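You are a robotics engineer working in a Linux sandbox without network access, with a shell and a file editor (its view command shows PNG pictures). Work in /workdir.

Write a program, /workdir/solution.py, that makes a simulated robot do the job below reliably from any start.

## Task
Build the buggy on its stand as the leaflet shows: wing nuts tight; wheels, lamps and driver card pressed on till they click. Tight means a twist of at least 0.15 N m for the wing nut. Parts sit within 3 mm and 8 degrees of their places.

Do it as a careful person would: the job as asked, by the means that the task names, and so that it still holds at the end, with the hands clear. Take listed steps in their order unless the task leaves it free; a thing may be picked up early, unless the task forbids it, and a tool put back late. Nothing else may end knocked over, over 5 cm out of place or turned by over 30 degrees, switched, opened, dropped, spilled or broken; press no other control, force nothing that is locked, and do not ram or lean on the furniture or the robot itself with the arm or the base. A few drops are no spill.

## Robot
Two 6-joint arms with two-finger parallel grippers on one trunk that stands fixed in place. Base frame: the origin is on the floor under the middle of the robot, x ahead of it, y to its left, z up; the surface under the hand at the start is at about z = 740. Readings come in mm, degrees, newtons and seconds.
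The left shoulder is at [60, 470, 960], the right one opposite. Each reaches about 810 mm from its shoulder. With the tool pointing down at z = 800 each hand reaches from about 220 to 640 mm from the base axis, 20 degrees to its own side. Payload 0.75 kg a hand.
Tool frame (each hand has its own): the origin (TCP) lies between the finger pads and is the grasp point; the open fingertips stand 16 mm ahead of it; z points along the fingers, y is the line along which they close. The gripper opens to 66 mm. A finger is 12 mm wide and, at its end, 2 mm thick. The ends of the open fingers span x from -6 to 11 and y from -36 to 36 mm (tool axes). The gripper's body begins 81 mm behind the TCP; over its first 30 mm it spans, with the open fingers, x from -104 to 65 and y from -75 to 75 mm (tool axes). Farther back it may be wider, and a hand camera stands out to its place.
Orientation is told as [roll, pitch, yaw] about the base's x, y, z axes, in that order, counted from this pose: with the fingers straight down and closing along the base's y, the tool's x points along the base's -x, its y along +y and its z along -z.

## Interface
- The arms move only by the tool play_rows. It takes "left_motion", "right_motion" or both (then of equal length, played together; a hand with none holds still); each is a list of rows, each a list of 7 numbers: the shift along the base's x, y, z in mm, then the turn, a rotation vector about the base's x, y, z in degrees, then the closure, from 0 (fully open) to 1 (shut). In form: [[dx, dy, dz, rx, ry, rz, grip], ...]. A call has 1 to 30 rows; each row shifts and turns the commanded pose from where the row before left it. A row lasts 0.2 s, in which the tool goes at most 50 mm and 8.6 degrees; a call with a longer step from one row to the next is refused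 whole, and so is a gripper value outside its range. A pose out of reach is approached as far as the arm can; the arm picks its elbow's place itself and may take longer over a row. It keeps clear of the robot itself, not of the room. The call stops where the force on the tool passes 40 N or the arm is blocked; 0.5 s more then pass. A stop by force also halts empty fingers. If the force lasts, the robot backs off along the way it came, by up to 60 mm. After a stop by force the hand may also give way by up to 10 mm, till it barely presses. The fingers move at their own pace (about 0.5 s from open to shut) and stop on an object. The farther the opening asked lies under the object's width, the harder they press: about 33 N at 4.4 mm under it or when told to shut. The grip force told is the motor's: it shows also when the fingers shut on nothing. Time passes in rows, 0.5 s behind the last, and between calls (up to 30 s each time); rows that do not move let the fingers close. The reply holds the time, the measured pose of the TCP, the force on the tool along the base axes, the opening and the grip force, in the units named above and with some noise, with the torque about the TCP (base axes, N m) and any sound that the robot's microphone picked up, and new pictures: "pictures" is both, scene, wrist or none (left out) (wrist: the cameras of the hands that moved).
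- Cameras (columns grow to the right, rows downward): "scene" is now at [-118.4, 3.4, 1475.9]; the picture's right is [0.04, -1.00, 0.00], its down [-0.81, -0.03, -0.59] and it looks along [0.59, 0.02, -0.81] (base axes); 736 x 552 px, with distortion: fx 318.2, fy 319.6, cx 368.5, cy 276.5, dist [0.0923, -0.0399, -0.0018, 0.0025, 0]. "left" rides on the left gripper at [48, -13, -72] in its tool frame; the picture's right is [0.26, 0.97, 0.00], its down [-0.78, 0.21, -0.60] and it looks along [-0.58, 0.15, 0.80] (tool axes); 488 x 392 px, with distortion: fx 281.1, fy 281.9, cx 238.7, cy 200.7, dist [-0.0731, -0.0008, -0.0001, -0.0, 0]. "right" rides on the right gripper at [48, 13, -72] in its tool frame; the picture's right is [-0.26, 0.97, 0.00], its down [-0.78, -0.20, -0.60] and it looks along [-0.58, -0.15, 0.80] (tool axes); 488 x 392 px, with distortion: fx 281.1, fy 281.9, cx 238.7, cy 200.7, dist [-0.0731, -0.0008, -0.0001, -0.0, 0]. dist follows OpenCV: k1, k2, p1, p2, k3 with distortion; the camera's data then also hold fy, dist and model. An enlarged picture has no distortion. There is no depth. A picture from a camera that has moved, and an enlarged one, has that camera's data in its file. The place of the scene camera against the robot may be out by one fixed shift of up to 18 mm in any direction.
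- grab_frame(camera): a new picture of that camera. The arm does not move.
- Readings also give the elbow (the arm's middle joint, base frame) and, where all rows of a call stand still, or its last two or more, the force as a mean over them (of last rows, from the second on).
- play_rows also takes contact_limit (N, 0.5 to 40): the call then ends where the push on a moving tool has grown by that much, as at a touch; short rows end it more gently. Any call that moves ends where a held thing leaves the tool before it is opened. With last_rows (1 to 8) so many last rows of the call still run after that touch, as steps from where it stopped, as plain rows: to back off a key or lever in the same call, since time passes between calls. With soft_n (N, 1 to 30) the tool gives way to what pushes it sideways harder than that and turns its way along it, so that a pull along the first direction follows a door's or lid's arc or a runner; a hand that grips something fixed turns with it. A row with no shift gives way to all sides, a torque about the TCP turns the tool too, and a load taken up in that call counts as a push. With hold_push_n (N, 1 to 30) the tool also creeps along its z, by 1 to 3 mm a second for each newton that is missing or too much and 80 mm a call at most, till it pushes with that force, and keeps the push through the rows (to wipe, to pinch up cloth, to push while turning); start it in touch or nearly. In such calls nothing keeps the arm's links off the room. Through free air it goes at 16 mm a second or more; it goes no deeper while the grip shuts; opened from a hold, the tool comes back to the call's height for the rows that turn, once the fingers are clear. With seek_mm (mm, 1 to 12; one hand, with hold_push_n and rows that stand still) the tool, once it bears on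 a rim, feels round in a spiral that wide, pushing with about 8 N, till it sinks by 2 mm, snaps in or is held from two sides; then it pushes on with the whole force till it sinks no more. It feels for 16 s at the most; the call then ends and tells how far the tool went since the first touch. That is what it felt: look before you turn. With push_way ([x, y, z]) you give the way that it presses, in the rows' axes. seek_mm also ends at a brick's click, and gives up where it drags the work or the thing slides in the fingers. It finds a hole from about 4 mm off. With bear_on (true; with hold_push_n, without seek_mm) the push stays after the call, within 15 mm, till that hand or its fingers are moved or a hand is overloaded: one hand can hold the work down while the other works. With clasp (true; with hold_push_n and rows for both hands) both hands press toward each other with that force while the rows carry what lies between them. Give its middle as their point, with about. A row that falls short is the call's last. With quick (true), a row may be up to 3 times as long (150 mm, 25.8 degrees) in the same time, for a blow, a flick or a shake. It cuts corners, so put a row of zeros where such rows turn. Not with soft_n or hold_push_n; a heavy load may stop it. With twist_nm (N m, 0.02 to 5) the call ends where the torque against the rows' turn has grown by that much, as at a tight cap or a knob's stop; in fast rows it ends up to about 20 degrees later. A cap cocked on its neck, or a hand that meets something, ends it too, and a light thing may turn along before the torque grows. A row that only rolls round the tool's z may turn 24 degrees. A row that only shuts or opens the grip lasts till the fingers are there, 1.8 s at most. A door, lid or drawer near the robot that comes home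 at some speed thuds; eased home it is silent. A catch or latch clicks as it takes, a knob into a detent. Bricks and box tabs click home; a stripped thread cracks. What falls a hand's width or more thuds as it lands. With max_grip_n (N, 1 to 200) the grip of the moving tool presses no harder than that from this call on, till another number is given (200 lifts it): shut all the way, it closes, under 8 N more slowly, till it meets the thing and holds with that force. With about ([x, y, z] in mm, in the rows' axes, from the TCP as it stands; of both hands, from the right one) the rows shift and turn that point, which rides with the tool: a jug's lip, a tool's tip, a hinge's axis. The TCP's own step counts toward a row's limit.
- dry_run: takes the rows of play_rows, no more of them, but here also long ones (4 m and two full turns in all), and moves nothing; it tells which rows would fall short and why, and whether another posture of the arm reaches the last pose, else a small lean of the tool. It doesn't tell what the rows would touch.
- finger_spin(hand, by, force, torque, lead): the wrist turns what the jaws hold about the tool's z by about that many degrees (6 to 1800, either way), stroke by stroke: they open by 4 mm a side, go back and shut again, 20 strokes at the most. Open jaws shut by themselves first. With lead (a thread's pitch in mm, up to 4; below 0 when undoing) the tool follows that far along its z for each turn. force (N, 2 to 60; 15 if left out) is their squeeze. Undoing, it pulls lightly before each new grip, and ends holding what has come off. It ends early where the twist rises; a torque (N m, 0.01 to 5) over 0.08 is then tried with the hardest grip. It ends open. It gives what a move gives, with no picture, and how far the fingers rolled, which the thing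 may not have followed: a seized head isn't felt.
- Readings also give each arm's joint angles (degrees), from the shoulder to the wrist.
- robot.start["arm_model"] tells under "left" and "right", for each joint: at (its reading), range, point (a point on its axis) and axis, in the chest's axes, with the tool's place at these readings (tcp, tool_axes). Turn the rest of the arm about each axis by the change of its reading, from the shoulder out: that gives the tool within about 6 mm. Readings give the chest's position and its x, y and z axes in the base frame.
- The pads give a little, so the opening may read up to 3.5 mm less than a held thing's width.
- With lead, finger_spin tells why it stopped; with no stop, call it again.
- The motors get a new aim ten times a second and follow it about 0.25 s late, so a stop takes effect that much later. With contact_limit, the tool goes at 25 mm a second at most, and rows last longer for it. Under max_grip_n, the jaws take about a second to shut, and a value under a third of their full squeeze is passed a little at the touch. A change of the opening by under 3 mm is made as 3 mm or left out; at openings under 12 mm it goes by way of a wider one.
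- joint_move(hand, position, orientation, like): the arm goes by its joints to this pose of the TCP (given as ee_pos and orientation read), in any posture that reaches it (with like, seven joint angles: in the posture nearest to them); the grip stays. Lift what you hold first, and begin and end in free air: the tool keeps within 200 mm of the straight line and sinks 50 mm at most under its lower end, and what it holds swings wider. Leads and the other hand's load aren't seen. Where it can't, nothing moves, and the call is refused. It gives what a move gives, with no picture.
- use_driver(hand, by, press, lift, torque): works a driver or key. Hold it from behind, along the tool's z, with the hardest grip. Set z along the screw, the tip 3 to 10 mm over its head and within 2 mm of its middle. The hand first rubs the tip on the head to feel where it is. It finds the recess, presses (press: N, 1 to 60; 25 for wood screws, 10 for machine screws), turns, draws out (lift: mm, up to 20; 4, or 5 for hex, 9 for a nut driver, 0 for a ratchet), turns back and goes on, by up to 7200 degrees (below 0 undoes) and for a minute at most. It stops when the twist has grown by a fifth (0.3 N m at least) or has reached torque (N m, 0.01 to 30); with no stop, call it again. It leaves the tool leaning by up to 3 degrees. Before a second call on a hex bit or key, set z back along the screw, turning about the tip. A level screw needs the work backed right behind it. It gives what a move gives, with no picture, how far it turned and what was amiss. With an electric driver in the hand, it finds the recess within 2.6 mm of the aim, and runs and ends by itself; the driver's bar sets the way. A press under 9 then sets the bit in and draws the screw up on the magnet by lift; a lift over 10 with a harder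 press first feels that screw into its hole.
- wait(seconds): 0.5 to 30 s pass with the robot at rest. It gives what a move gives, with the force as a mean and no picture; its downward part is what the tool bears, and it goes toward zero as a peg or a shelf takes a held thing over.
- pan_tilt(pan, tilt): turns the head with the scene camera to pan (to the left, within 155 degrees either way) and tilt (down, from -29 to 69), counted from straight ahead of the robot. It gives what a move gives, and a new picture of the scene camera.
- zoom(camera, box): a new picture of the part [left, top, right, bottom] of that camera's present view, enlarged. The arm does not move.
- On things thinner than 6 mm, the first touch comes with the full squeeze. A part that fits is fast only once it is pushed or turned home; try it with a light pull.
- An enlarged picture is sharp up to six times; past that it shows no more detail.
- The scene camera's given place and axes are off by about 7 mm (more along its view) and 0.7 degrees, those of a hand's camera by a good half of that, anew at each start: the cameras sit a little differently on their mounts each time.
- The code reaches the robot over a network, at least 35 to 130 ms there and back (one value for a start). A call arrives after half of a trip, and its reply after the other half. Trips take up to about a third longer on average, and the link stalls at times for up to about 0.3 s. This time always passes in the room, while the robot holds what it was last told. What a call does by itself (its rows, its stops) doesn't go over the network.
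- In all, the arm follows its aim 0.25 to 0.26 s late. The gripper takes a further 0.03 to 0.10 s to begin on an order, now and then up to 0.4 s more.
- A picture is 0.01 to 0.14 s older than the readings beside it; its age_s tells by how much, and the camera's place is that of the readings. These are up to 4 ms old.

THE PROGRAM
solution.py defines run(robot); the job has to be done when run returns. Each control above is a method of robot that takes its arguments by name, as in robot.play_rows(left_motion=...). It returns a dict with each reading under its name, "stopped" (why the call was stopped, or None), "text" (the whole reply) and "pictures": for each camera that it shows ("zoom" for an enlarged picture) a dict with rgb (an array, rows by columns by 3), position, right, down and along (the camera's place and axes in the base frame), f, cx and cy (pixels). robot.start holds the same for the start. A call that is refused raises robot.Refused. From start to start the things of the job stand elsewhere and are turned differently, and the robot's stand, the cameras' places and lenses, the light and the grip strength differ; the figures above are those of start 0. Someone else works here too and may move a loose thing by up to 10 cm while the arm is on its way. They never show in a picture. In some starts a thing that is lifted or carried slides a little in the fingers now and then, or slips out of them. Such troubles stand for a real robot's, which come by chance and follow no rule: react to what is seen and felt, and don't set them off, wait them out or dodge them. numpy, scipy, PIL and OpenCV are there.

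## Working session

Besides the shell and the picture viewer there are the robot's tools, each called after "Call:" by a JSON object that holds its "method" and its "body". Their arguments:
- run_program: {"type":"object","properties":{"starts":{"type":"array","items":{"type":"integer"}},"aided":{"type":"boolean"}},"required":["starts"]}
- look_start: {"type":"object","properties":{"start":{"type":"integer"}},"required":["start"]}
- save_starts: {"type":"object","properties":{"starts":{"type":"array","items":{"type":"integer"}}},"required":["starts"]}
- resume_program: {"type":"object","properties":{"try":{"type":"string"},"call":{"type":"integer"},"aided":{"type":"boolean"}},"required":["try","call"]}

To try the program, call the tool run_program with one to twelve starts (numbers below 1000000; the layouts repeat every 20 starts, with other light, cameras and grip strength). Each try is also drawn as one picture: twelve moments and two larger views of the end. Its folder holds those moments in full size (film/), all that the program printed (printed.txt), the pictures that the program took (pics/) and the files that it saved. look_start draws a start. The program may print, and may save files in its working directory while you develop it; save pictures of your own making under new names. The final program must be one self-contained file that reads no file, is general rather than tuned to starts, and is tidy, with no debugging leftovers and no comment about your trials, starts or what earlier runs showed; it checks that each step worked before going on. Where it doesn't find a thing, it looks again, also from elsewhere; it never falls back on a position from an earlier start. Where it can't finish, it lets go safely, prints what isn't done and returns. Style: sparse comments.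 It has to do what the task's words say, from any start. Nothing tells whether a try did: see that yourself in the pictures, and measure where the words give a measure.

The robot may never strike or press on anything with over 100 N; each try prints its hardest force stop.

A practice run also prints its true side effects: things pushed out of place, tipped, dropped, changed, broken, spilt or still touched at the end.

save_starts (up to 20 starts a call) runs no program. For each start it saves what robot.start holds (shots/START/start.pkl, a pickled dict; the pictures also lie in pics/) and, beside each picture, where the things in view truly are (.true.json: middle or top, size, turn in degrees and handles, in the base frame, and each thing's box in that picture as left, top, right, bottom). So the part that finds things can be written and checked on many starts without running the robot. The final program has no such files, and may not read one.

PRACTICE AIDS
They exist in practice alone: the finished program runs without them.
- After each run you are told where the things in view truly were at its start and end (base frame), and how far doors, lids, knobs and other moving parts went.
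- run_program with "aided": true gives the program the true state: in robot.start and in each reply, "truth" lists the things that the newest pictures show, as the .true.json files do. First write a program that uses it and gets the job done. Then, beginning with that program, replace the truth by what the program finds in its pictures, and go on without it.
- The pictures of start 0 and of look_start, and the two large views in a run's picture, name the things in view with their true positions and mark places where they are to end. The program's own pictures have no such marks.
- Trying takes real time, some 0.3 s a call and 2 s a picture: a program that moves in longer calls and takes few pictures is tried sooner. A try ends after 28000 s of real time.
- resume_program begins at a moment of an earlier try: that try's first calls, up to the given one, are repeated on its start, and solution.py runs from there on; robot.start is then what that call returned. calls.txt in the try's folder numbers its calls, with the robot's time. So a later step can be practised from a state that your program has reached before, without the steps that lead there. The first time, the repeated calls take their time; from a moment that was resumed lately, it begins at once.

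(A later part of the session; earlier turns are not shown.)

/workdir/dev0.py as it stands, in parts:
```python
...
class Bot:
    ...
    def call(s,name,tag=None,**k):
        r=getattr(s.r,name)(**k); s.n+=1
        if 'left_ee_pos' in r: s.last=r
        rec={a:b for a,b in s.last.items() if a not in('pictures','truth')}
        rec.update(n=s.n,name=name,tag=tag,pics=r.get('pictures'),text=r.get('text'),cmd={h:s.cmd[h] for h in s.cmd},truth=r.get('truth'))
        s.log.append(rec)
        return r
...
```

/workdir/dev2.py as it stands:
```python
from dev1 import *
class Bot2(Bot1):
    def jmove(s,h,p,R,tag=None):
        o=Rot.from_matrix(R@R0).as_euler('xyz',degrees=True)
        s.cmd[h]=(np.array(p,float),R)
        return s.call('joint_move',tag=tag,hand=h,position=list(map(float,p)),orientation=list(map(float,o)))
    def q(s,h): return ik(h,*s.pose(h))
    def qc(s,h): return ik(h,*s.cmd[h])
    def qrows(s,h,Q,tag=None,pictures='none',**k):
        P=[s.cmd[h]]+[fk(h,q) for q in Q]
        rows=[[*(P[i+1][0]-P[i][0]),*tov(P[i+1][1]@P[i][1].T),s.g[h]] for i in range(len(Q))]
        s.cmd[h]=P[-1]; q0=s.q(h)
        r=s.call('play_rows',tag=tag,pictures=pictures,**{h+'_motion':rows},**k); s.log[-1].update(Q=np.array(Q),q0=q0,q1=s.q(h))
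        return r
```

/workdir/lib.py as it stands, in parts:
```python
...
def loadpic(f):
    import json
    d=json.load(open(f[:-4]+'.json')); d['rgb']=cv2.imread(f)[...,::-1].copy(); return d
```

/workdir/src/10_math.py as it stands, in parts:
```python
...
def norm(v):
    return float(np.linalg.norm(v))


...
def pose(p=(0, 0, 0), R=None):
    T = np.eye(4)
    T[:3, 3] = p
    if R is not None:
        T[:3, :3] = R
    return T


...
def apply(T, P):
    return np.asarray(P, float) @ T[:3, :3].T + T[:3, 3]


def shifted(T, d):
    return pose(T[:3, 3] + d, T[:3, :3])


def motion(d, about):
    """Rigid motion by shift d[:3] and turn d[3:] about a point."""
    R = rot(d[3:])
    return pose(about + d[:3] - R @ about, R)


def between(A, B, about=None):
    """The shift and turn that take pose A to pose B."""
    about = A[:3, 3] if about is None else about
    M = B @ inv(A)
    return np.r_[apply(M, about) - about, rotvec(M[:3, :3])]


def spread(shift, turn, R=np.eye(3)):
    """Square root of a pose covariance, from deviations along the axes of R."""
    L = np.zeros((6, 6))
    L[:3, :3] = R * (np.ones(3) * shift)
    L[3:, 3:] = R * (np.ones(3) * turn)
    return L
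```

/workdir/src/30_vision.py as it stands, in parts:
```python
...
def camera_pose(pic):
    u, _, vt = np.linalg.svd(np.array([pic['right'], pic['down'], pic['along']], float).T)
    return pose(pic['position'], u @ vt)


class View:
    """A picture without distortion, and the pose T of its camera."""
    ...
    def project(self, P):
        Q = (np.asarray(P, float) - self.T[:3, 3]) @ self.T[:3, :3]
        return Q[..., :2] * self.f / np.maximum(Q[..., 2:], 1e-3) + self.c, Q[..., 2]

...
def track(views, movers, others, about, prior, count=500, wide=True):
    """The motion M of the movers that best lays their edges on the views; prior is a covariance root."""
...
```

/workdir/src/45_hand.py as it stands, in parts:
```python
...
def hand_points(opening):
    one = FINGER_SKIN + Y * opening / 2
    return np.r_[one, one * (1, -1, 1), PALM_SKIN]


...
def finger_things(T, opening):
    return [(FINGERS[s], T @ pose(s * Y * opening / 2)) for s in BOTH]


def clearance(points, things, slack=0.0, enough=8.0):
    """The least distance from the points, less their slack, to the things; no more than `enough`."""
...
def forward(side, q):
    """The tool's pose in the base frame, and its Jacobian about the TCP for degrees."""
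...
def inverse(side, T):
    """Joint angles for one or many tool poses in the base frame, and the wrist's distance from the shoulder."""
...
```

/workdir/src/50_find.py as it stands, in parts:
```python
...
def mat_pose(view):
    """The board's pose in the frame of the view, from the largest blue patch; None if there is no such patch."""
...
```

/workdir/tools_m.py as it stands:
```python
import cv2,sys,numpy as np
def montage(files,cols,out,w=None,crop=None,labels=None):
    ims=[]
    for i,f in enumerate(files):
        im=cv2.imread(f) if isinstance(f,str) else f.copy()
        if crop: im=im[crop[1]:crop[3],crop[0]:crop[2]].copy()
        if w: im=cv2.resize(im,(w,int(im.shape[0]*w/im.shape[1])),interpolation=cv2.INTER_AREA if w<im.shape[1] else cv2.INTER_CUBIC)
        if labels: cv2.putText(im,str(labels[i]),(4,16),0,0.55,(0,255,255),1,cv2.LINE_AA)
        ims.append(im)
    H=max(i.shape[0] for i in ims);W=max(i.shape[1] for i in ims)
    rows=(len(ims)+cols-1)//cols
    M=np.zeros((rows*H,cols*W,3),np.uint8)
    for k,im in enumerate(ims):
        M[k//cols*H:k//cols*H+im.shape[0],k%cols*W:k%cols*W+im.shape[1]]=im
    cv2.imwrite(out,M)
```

View /workdir/tmp/a.png

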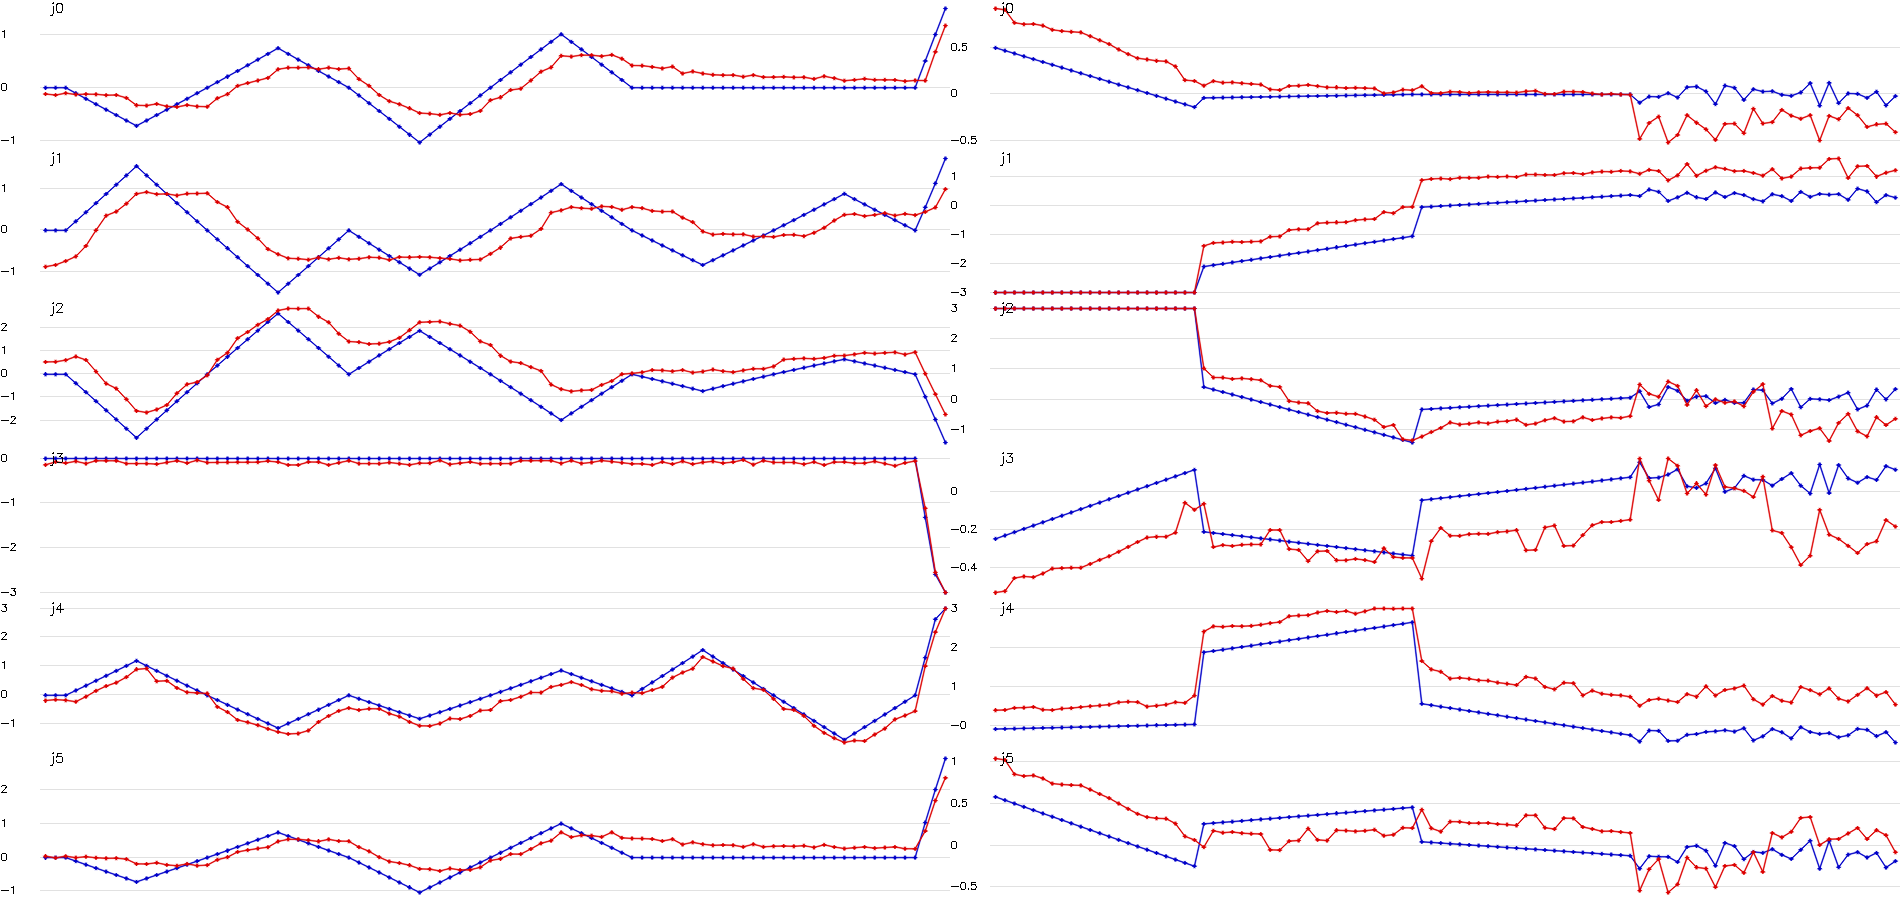

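```bash
cd /workdir && cat > src/70_arm.py <<'EOF'
# ---------------------------------------------------------------- the arms

class Trouble(Exception):
    """A step cannot go on as it was planned."""


class Bearings:
    """A Kalman filter for the board's pose and for what each arm's readings miss."""
    ARM = np.r_[[1.2] * 6, 3, 3, 4, 0.7, 0.7, 0.7, 0.5, 1.2, 0.4, 2, 2, 2]
    DRIFT = vec(0.5, 0.5, 0.5, 0.15, 0.15, 0.15)

    def __init__(self, board):
        self.start, self.x = board, np.zeros(54)
        self.P = np.diag(np.r_[10, 10, 6, 0.5, 0.5, 1, self.ARM, self.DRIFT, self.ARM, self.DRIFT] ** 2)

    def own(self, side):
        return np.arange(24) + (6 if side > 0 else 30)

    def board(self, x=None):
        return motion((self.x if x is None else x)[:6], self.start[:3, 3]) @ self.start

    def tool(self, side, q, x=None):
        """The true tool pose on the board at these joint readings."""
        e = (self.x if x is None else x)[self.own(side)]
        upper, fore = math.sin((q[1] + CROOK) * RAD), math.sin((q[1] + q[2]) * RAD)
        sag = np.r_[0, e[12] * (upper + 0.6 * fore - 1), e[13] * (fore - 0.9), e[14] * forward(side, q)[1][2, 3:5] / RAD / HAND, 0]
        T = shifted(forward(side, q + e[:6] + sag)[0], e[15:18]) @ pose(e[6:9], rot(e[9:12]))
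        return inv(self.board(x)) @ motion(e[18:], T[:3, 3]) @ T

    def drift(self, side, way):
        """Forgets the local part of an arm's error as its joints travel."""
        i, keep = self.own(side)[18:], math.exp(-way / 30)
        self.x[i] *= keep
        self.P[i] *= keep
        self.P[:, i] *= keep
        self.P[i, i] += (1 - keep ** 2) * self.DRIFT ** 2

    def jolt(self, shift):
        self.P[[0, 1, 5], [0, 1, 5]] += vec(shift, shift, shift / 5) ** 2

    def doubt(self, side, q, about):
        """How the tool's pose about a point depends on the state, and its covariance."""
        T, H = self.tool(side, q), np.zeros((6, 54))
        for i in np.r_[:6, self.own(side)]:
            H[:, i] = between(T, self.tool(side, q, self.x + 0.01 * np.eye(54)[i]), about) / 0.01
        return H, H @ self.P @ H.T

    def learn(self, H, before, change, after):
        gain = self.P @ H.T @ np.linalg.inv(before)
        self.x += gain @ change
        self.P += gain @ (after - before) @ gain.T


class Play:
    """Each joint rests anywhere within `band` of its aim less `lead`; both are learnt as the arm moves."""
    SCATTER = vec(0.07, 0.14, 0.14, 0.05, 0.07, 0.08)

    def __init__(self):
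        self.lead, self.band = vec(0, -0.3, -0.7, 0, 0, 0), vec(0.38, 0.8, 0.58, 0.12, 0.1, 0.28)
        self.P = np.array([np.diag([0.4, 0.2 * b]) ** 2 for b in self.band])

    def rest(self, q, aim, lead=None):
        middle = aim - (self.lead if lead is None else lead)
        return np.clip(q, middle - self.band, middle + self.band)

    def aims(self, q, aim, path):
        """The aims that lead the joints from q through a path."""
        found = []
        for goal in path:
            share = np.clip((goal - q) / self.SCATTER, -1, 1)
            aim = goal + (aim - q) * (1 - abs(share)) + self.lead * abs(share) + self.band * share
            q = self.rest(q, aim)
            found.append(aim)
        return found

    def forget(self, amount):
        self.P[:, 0, 0] += (amount * vec(0.3, 1, 0.7, 0.4, 0.4, 0.3)) ** 2

    def learn(self, before, aims, after):
        q, way, edge = before, np.zeros(6), aims[-1].copy()
        for aim in aims:
            step = self.rest(q, aim) - q
            q, way, edge = q + step, np.where(abs(step) > 1e-6, np.sign(step), way), np.where(abs(step) > 1e-6, aim, edge)
        self.forget(0.04 + 0.025 * norm((after - before)[1:3]))
        for j in range(6):
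            if way[j] == 0 and abs(after[j] - before[j]) > 1.5 * self.SCATTER[j]:
                way[j] = np.sign(after[j] - before[j])
            if way[j]:
                h = vec(1, way[j])
                gain = self.P[j] @ h / (h @ self.P[j] @ h + self.SCATTER[j] ** 2)
                miss = edge[j] - after[j] - self.lead[j] - way[j] * self.band[j]
                self.lead[j] += gain[0] * miss
                self.band[j] = max(0.03, self.band[j] + gain[1] * miss)
                self.P[j] -= np.outer(gain, h @ self.P[j])


def line(A, B, pace, turn=6.0):
    """Poses from A to B, in steps of no more than `pace` mm and `turn` degrees."""
    d = between(A, B)
    n = int(max(norm(d[:3]) / pace, norm(d[3:]) / turn)) + 1
    return [motion(d * (k + 1) / n, A[:3, 3]) @ A for k in range(n)]


class Arm:
    """One arm with its gripper and camera. Tool poses are true poses on the board unless they are readings or aims."""

    def __init__(self, cell, name, side):
        self.cell, self.name, self.side, self.play = cell, name, side, Play()
        self.aim = self.q = self.mount = self.part = self.grasp = None
        self.closure, self.width, self.synced, self.parked = 0.0, 0.0, False, False

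    def hear(self, reply):
        angles = Rotation.from_euler('xyz', reply[self.name + '_orientation'], degrees=True)
        self.read = pose(reply[self.name + '_ee_pos'], angles.as_matrix() @ DOWN)
        q = inverse(self.side, self.read)[0]
        if self.q is not None and self.cell.bearings:
            self.cell.bearings.drift(self.side, norm((q - self.q) * (1, 1, 1, 1, 1, 0.3)))
        self.q, self.opening = q, reply[self.name + '_grip_width']
        self.force, self.moment = vec(*reply[self.name + '_contact_force']), vec(*reply[self.name + '_moment'])

    @property
    def board(self):
        return self.cell.bearings.board()

    @property
    def tool(self):
        return self.cell.bearings.tool(self.side, self.q)

    @property
    def load(self):
        """The pose of the part in the hand."""
        return self.tool @ inv(self.grasp)

    def joints(self, T):
        """The joint readings at which the tool is at T."""
        read = self.board @ T
        for _ in range(3):
            q = inverse(self.side, read)[0]
            read = forward(self.side, q)[0] @ inv(self.cell.bearings.tool(self.side, q)) @ T
        q = inverse(self.side, read)[0]
        return q

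    def body(self, T=None):
        """The hand, and what it holds, as things."""
        T = self.tool if T is None else T
        held = [(self.part.kind.shape, T @ inv(self.grasp))] if self.part else []
        return finger_things(T, max(self.opening, self.width if self.part else 0)) + held

    def send(self, aims, free=True, **options):
        """Plays rows through these aims. Returns the reason for a stop, if there was one."""
        poses = [self.aim]
        for T in aims:
            poses += line(poses[-1], T, 48, 8.4)
        for k in range(0, len(poses) - 1, 30):
            piece, before = poses[k:k + 31], self.q
            rows = [[*map(float, between(A, B)), self.closure] for A, B in zip(piece, piece[1:])]
            reply = self.cell.call('play_rows', pictures='none', **{self.name + '_motion': rows}, **options)
            self.aim, self.parked = piece[-1], False
            dev.move(self, before, piece, free, options)  #dev
            if reply['stopped'] or 'hold_push_n' in options:
                self.aim, self.synced = self.read, False
                self.play.forget(1.0)
                return reply['stopped']
            if free:
                self.play.learn(before, list(inverse(self.side, np.array(piece[1:]))[0]), self.q)
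        return None

    def follow(self, path, **options):
        aims = self.play.aims(self.q, inverse(self.side, self.aim)[0], path)
        return self.send([forward(self.side, np.clip(q, *LIMITS.T - vec(2, -2)[:, None]))[0] for q in aims], **options)

    def sync(self):
        """Gives the arm a known aim, near where it stands."""
        if not self.synced:
            self.aim = forward(self.side, self.q + self.play.lead)[0]
            angles = Rotation.from_matrix(self.aim[:3, :3] @ DOWN).as_euler('xyz', degrees=True)
            self.cell.call('joint_move', hand=self.name, position=self.aim[:3, 3].tolist(), orientation=angles.tolist())
            self.synced = True

    def glide(self, *goals, pace=12.0, **options):
        """Goes straight through these poses."""
        poses = [self.tool]
        for T in goals:
            poses += line(poses[-1], T, pace)
        return self.follow([self.joints(T) for T in poses[1:]], **options)

    def route(self, goal, things):
        """Joint readings from here to a goal, as high over the things as need be."""
        points = hand_points(max(self.opening, WIDE * (1 - self.closure)))[::2]
        if self.part:
            points = np.r_[points, apply(inv(self.grasp), self.part.kind.outline)]

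        def room(q):
            return clearance(apply(self.cell.bearings.tool(self.side, q), points), things, 0, 22)

        best, first, last = None, room(self.q), room(goal)
        for lift in (0, 4, 8, 13, 19, 26):
            up = vec(0, -lift, 0, 0, lift, 0)
            corners = [self.q, np.clip(self.q + up, *LIMITS.T), np.clip(goal + up, *LIMITS.T), goal]
            path = []
            for a, b in zip(corners, corners[1:]):
                d = forward(self.side, (a + b) / 2)[1] @ (b - a)
                n = math.ceil(max(norm(d[:3]) / 40, norm(d[3:]) / 7.2))
                path += [a + (b - a) * (k + 1) / n for k in range(n)]
            gone = np.cumsum([norm((forward(self.side, b)[1] @ (b - a)) * (1, 1, 1, 2, 2, 2)) for a, b in zip([self.q] + path, path)])
            want = np.minimum(21, np.minimum(first - 1 + 0.2 * gone, last - 1 + 0.2 * (gone[-1] - gone)))
            short = max(w - room(q) for w, q in zip(want, path))
            if best is None or short < best[0] - 1:
                best = short, path
            if short <= 0:
                break
        return best[1]

    def travel(self, T):
        """Goes to a pose in free air, clear of everything on the way."""
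        other = self.cell.other(self)
        if not other.parked and not other.part and other.closure < 1:
            other.park()
        self.go(self.joints(T))

    def go(self, goal):
        self.sync()
        other = self.cell.other(self)
        things = self.cell.obstacles() + other.body() + [(PALM, other.tool)]
        path = self.route(goal, things)
        before = ([self.q] + path)[-2]
        stopped = self.follow(path[:-1] + [before + (goal - before) * k for k in (0.6, 0.9, 1)])
        if stopped:
            raise Trouble(f'the {self.name} arm was stopped: {stopped}')

    def park(self):
        self.go(inverse(self.side, pose((330, 490 * self.side, 1030), DOWN))[0])
        self.parked = True

    def nudge(self, T, points, way=None, **options):
        """Shifts the aim so that some points, which ride with the tool, come near where they are at tool pose T.

        Errors along `way` count less. The aim is not turned, as small turns of it are followed badly.
        """
        tool, aim = self.tool, inverse(self.side, self.aim)[0]
        J = forward(self.side, self.q)[1]
        J = np.r_[tool[:3, :3] @ self.read[:3, :3].T @ J[:3], tool[:3, :3] @ self.read[:3, :3].T @ J[3:]]
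        weigh = (np.eye(3) if way is None else np.eye(3) - 0.65 * np.outer(way, way)) / math.sqrt(len(points))
        A = np.concatenate([weigh @ (J[:3] + np.cross(J[3:].T * RAD, p - tool[:3, 3]).T) for p in points] + [0.15 * J[3:]])
        want = np.concatenate([weigh @ (apply(T @ inv(tool), p) - p) for p in points] + [0.15 * between(tool, T)[3:]])
        steer = np.linalg.inv(forward(self.side, aim)[1])[:, :3]
        rng = np.random.default_rng(0)
        leads = rng.normal(size=(6, 6)) * self.play.SCATTER * 0.7
        leads = self.play.lead + np.r_[leads, -leads][:, None]
        now = self.play.rest(self.q, aim, leads)
        best = np.array([np.zeros(3), T[:3, 3] - tool[:3, 3]])
        for size in (7, 3, 1, 0.3):
            u = np.r_[best, best[rng.integers(len(best), size=600)] + rng.normal(size=(600, 3)) * size]
            moved = self.play.rest(now, aim + u @ steer.T, leads) - now
            cost = ((moved @ A.T - want) ** 2).sum(2).mean(0) + 0.001 * (u ** 2).sum(1)
            best = u[np.argsort(cost)[:8]]
        return self.send(line(self.aim, shifted(self.aim, best[0]), 6), **options)

    def grip(self, opening):
        self.closure = float(np.clip(1 - opening / WIDE, 0, 1))
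        parked = self.parked
        self.send([self.aim], free=False)
        self.parked = parked

    def picture(self):
        pic = self.cell.call('zoom', camera=self.name, box=[0, 0, *self.frame])['pictures']['zoom']
        return View(pic, self.tool @ self.mount)

    def calibrate(self, pic):
        """Finds where the camera sits on the hand, from the fingers in its picture."""
        self.frame = pic['rgb'].shape[1::-1]
        self.mount = inv(self.read) @ camera_pose(pic)
        view, fingers = View(pic, self.mount), finger_things(np.eye(4), self.opening)
        fit = track([view], fingers, [], self.mount[:3, 3], spread(4, 0.6))
        dev.note('mount', self.name, between(np.eye(4), fit.M, self.mount[:3, 3]), fit.quality)  #dev
        if fit.quality > 0.5:
            self.mount = inv(fit.M) @ self.mount

    def look(self):
        """Takes a picture, and learns from the board in it where the hand is."""
        cell, bearings = self.cell, self.cell.bearings
        view = self.picture()
        bearings.drift(self.side, 1.5)
        about = view.T[:3, 3].copy()
        H, doubt = bearings.doubt(self.side, self.q, about)
        prior = np.linalg.cholesky(doubt)
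        loose = [(p.kind.shape, p.T) for p in cell.parts if p is not self.part]
        fixed = [(BOARD, np.eye(4)), (CHASSIS, cell.chassis)]
        for widen in (1, 3, 8):
            fit = track([view], fixed, loose + self.body(), about, prior + spread((2, 2, 0), (0, 0, 0.4)) * (widen - 1))
            if fit.quality > 0.4 or fit.points < 40:
                break
        dev.note('look', self.name, -between(np.eye(4), fit.M, about), np.sqrt(np.diag(doubt)), fit.quality, fit.points, widen)  #dev
        if fit.quality > 0.3 and fit.points >= 40:
            if widen > 1:
                bearings.jolt(2 * widen)
                H, doubt = bearings.doubt(self.side, self.q, about)
            bearings.learn(H, doubt, between(view.T, inv(fit.M) @ view.T), fit.cov)
            view.T = self.tool @ self.mount
        view.sure = fit.quality > 0.3 and fit.points >= 40
        return view
EOF
cat runs/012_start2/calls.txt | head -8; cat runs/014_start0/printed.txt | head -20; python - <<'EOF'
import pickle
L=pickle.load(open('runs/010_start2/log.pkl','rb'))['log']
for r in L[-3:]: print(r['tag'],r['stopped'],'|',r['text'][:900],'\n')
L=pickle.load(open('runs/007_start2/log.pkl','rb'))['log']
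z=[r for r in L if r['name']=='zoom'][0]; print(z['text'][:600])
EOF
```

```text
1 1.5 s joint_move
2 2.3 s play_rows
3 3.0 s play_rows
4 3.8 s play_rows
5 4.6 s play_rows
6 5.3 s play_rows
7 6.1 s play_rows
8 6.9 s play_rows
touch stopped in row 23 (left hand): the force on the tool changed by as much as was asked; the commanded pose now lies on the row's line, as far along as the tool got | time: 134.6
left_ee_pos: [399.4, 232.2, 764.0]
left_orientation: [0.1, 0.2, -0.3]
left_contact_force: [3.2, -1.8, 0.2]
left_moment: [0.01, -0.01, -0.02]
left_grip_width: 0.0
left_grip_force: 25.5
left_joint angles: [35.0, 32.1, 0.0, 104.7, 0.1, 43.5, 34.6]
left_elbow: [232.2, 348.9, 1182.0]
right_ee_pos: [296.7, -303.5, 1004.2]
right_orientation: [0.6, -0.1, 0.2]
right_contact_force: [-0.5, -0.4, -0.1]
right_moment: [0.0, -0.02, 0.02]
right_grip_width: 66.0
right_grip_force: 0.0
right_joint angles: [34.8, -12.3, 0.0, 114.1, 0.5, 77.7, 34.5]
right_elbow: [55.1, -473.0, 1266.0]
left joints allow a turn about the tool's z of: [210.0, -140.0]
chest position: [-0.1, 0.0, 959.9]
chest axes: [[1.0, 0.0, 0.0001], [0.0, 1.0, 0.0], [-0.0001, 0.0, 1.0]]
head pan, tilt: [9.8, 44.8]
stopped in row 23 (left hand): the force on the tool changed by as much as was asked; the commanded pose now lies on th 

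push None | time: 137.1
left_ee_pos: [400.5, 231.0, 763.8]
left_orientation: [-0.2, -0.1, -0.3]
left_contact_force: [-7.5, 5.8, 14.4]
left_mean force: [-4.97, 3.46, 11.87]
left_moment: [-0.02, 0.14, 0.04]
left_grip_width: 0.0
left_grip_force: 26.1
left_joint angles: [35.0, 32.1, 0.0, 104.7, 0.1, 43.0, 34.6]
left_elbow: [232.2, 348.9, 1182.0]
right_ee_pos: [296.7, -303.5, 1004.2]
right_orientation: [0.6, -0.1, 0.2]
right_contact_force: [-0.3, 0.7, 0.0]
right_mean force: [0.22, 0.31, -0.05]
right_moment: [0.0, -0.02, -0.01]
right_grip_width: 66.0
right_grip_force: 0.0
right_joint angles: [34.8, -12.3, 0.0, 114.1, 0.5, 77.7, 34.5]
right_elbow: [55.1, -473.0, 1266.0]
left joints allow a turn about the tool's z of: [210.0, -140.0]
chest position: [-0.2, 0.0, 959.9]
chest axes: [[1.0, 0.0, 0.0002], [0.0, 1.0, 0.0], [-0.0002, 0.0, 1.0]]
head pan, tilt: [9.8, 44.8] 

after None | time: 138.3
left_ee_pos: [395.7, 233.9, 777.9]
left_orientation: [0.7, 1.2, -0.3]
left_contact_force: [0.1, 0.2, -5.5]
left_moment: [-0.07, -0.03, 0.04]
left_grip_width: 0.0
left_grip_force: 25.5
left_joint angles: [35.1, 30.2, 0.0, 104.6, 0.2, 46.6, 34.6]
left_elbow: [226.0, 354.0, 1189.0]
right_ee_pos: [296.7, -303.5, 1004.2]
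right_orientation: [0.6, -0.1, 0.2]
right_contact_force: [0.4, 0.0, -0.3]
right_moment: [0.01, -0.02, 0.0]
right_grip_width: 66.0
right_grip_force: 0.0
right_joint angles: [34.8, -12.3, 0.0, 114.1, 0.5, 77.7, 34.5]
right_elbow: [55.1, -473.0, 1266.0]
left joints allow a turn about the tool's z of: [210.0, -140.0]
chest position: [0.0, 0.0, 959.9]
chest axes: [[1.0, 0.0, 0.0], [0.0, 1.0, 0.0], [0.0, 0.0, 1.0]]
head pan, tilt: [9.8, 44.8] 

2.27 times; it has an f, cx and cy of its own
```

```bash
cd /workdir && python - <<'EOF'
from lib import *
L=pickle.load(open('runs/007_start2/log.pkl','rb'))['log']
def readpose(r,h): return pose(r[h+'_ee_pos'],Rotation.from_euler('xyz',r[h+'_orientation'],degrees=True).as_matrix()@DOWN)
C=None
for r in L[:24]:
    for h,p in (r['pics'] or {}).items():
        if h=='scene': continue
        M=inv(readpose(r,'left'))@camera_pose(p)
        if C is None: C=M; print({k:v for k,v in p.items() if k!='rgb'})
        print(r['n'],h,between(C,M))
import inspect
EOF
sed -n 1,40p solution.py
```

```text
{'position': array([435.3, 137.2, 948.4]), 'right': array([-0.26,  0.97, -0.01]), 'down': array([0.77, 0.21, 0.6 ]), 'along': array([ 0.59,  0.15, -0.8 ]), 'f': 281.1, 'cx': 238.7, 'cy': 200.7, 'fy': 281.9, 'dist': array([-0.07, -0.  , -0.  , -0.  ,  0.  ]), 'model': 'radial', 'age_s': 0.047}
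4 left [ 0. -0.  0.  0.  0.  0.]
5 zoom [ 0. -0.  0. -0.  0.  0.]
6 zoom [ 0.   0.   0.1 -0.   0.   0. ]
7 zoom [ 0.   0.   0.1 -0.   0.   0. ]
10 left [-0.16 -0.17  0.34 -0.07  0.11 -0.05]
11 zoom [-0.15 -0.16  0.44 -0.08  0.1  -0.05]
12 zoom [-0.15 -0.16  0.54 -0.08  0.1  -0.05]
13 zoom [-0.15 -0.06  0.54 -0.08  0.1  -0.05]
16 left [ 0.33 -0.23  0.04  0.07  0.17  0.01]
17 zoom [ 0.33 -0.23  0.04  0.07  0.17  0.01]
18 zoom [ 0.33 -0.23  0.04  0.07  0.17  0.01]
19 zoom [ 0.32 -0.23  0.14  0.07  0.17  0.01]
22 left [-0.09  0.19  0.16 -0.    0.09 -0.07]
23 zoom [-0.09  0.2   0.26 -0.    0.09 -0.07]
24 zoom [-0.09  0.2   0.26 -0.    0.09 -0.07]
import sys,os,time; sys.path.insert(0,'/workdir')
from dev2 import *
def run(robot):
    b=Bot2(robot); T=[time.time()]
    b.call('play_rows',left_motion=[[-3,10,3,0,0,0,0]]*20,right_motion=[[-3,-10,0,0,0,0,0]]*20); T.append(time.time())
    b.call('wait',seconds=10); T.append(time.time())
    for k in range(4): b.call('grab_frame',camera='left')
    T.append(time.time())
    for k in range(4): b.zoom('left',240,150,150)
    T.append(time.time())
    for k in range(4): b.zoom('scene',360,250,150)
    T.append(time.time())
    for k in range(8): b.call('play_rows',left_motion=[[0,0,1,0,0,0,0]])
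    T.append(time.time())
    open('/workdir/tmp/times.txt','a').write(f'{os.getcwd()} {T[0]%1000:.1f} {np.round(np.diff(T),1)}\n')
```

```bash
cd /workdir && python - <<'EOF'
from lib import *
for s in (0,6,12):
  d=glob.glob(f'runs/00[45]_start{s}/pics')[0]
  v=View(loadpic(d+'/002_scene.png')); TB=mat_pose(v)
  print(v.project(apply(TB,[[x,y,z] for x,z in((-220,-9),(200,60)) for y in(-520,520)]))[0].round().tolist())
  for k in (3,4,5):
    p=loadpic(d+f'/00{k}_zoom.png'); print(p['f'],p['cx'],p['cy'],p['rgb'].shape, p['f']/v.f)
EOF
cat t19.py | head -30
```

```text
[[573.0, 376.0], [161.0, 354.0], [534.0, 241.0], [214.0, 229.0]]
521.3 377.9 258.9 (550, 736, 3) 1.6382778126964173
1177.9 727.5 233.0 (550, 736, 3) 3.7017598994343186
1178.6 43.3 207.6 (550, 736, 3) 3.7039597737272154
[[551.0, 356.0], [147.0, 334.0], [519.0, 227.0], [201.0, 215.0]]
539.9 376.4 257.4 (550, 736, 3) 1.635564980308997
1222.1 738.9 229.3 (550, 736, 3) 3.7022114510754314
1222.1 28.7 200.2 (550, 736, 3) 3.7022114510754314
[[577.0, 400.0], [151.0, 378.0], [534.0, 256.0], [207.0, 245.0]]
509.0 376.5 259.0 (550, 736, 3) 1.6398195876288661
1150.0 716.5 233.0 (550, 736, 3) 3.704896907216495
1150.0 50.8 207.6 (550, 736, 3) 3.704896907216495
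# compare found parts with the truth
from lib import *
import json
out=pickle.load(open('tmp/found.pkl','rb')); K={k.name:k for k in(MOTOR,WHEEL,BAR,CARD,LAMP,MAST,BATTERY,BUMPER,NUT)}
CXY=[(470,50),(470,50),(470,150),(520,50),(470,0),(470,100),(570,100),(470,100),(520,0),(470,0),(470,0),(470,50),(420,50),(520,0),(520,0),(470,0),(470,100),(420,50),(520,100),(470,50)]
if __name__=='__main__':
  for s,(TB,parts) in sorted(out.items()):
    th=json.load(open(f'shots/{s}/pics/000_scene.true.json'))['things']; o=vec(CXY[s][0]-5,CXY[s][1],749); bad=[]
    for t in th:
        c=vec(*t['centre'])-o; cand=[(norm(apply(T,K[n].shape.centre)-c),n,T) for n,T in parts if n.split()[-1] in t['name']]
        if not cand: 
            if 'chassis' not in t['name']: bad.append(t['name']+' missing')
            continue
        e,n,T=min(cand,key=lambda x:x[0])
        if e>3.5: bad.append('%s %.0f'%(n,e))
    for n,T in parts:
        if n=='wheel' and T[1,1]*np.sign(T[1,3])<.99: bad.append('wheel dir %.2f'%(T[1,1]*np.sign(T[1,3])))
        if n=='motor' and T[1,1]*np.sign(T[1,3])<.99: bad.append('motor dir')
    print(s,len(parts),bad)
```

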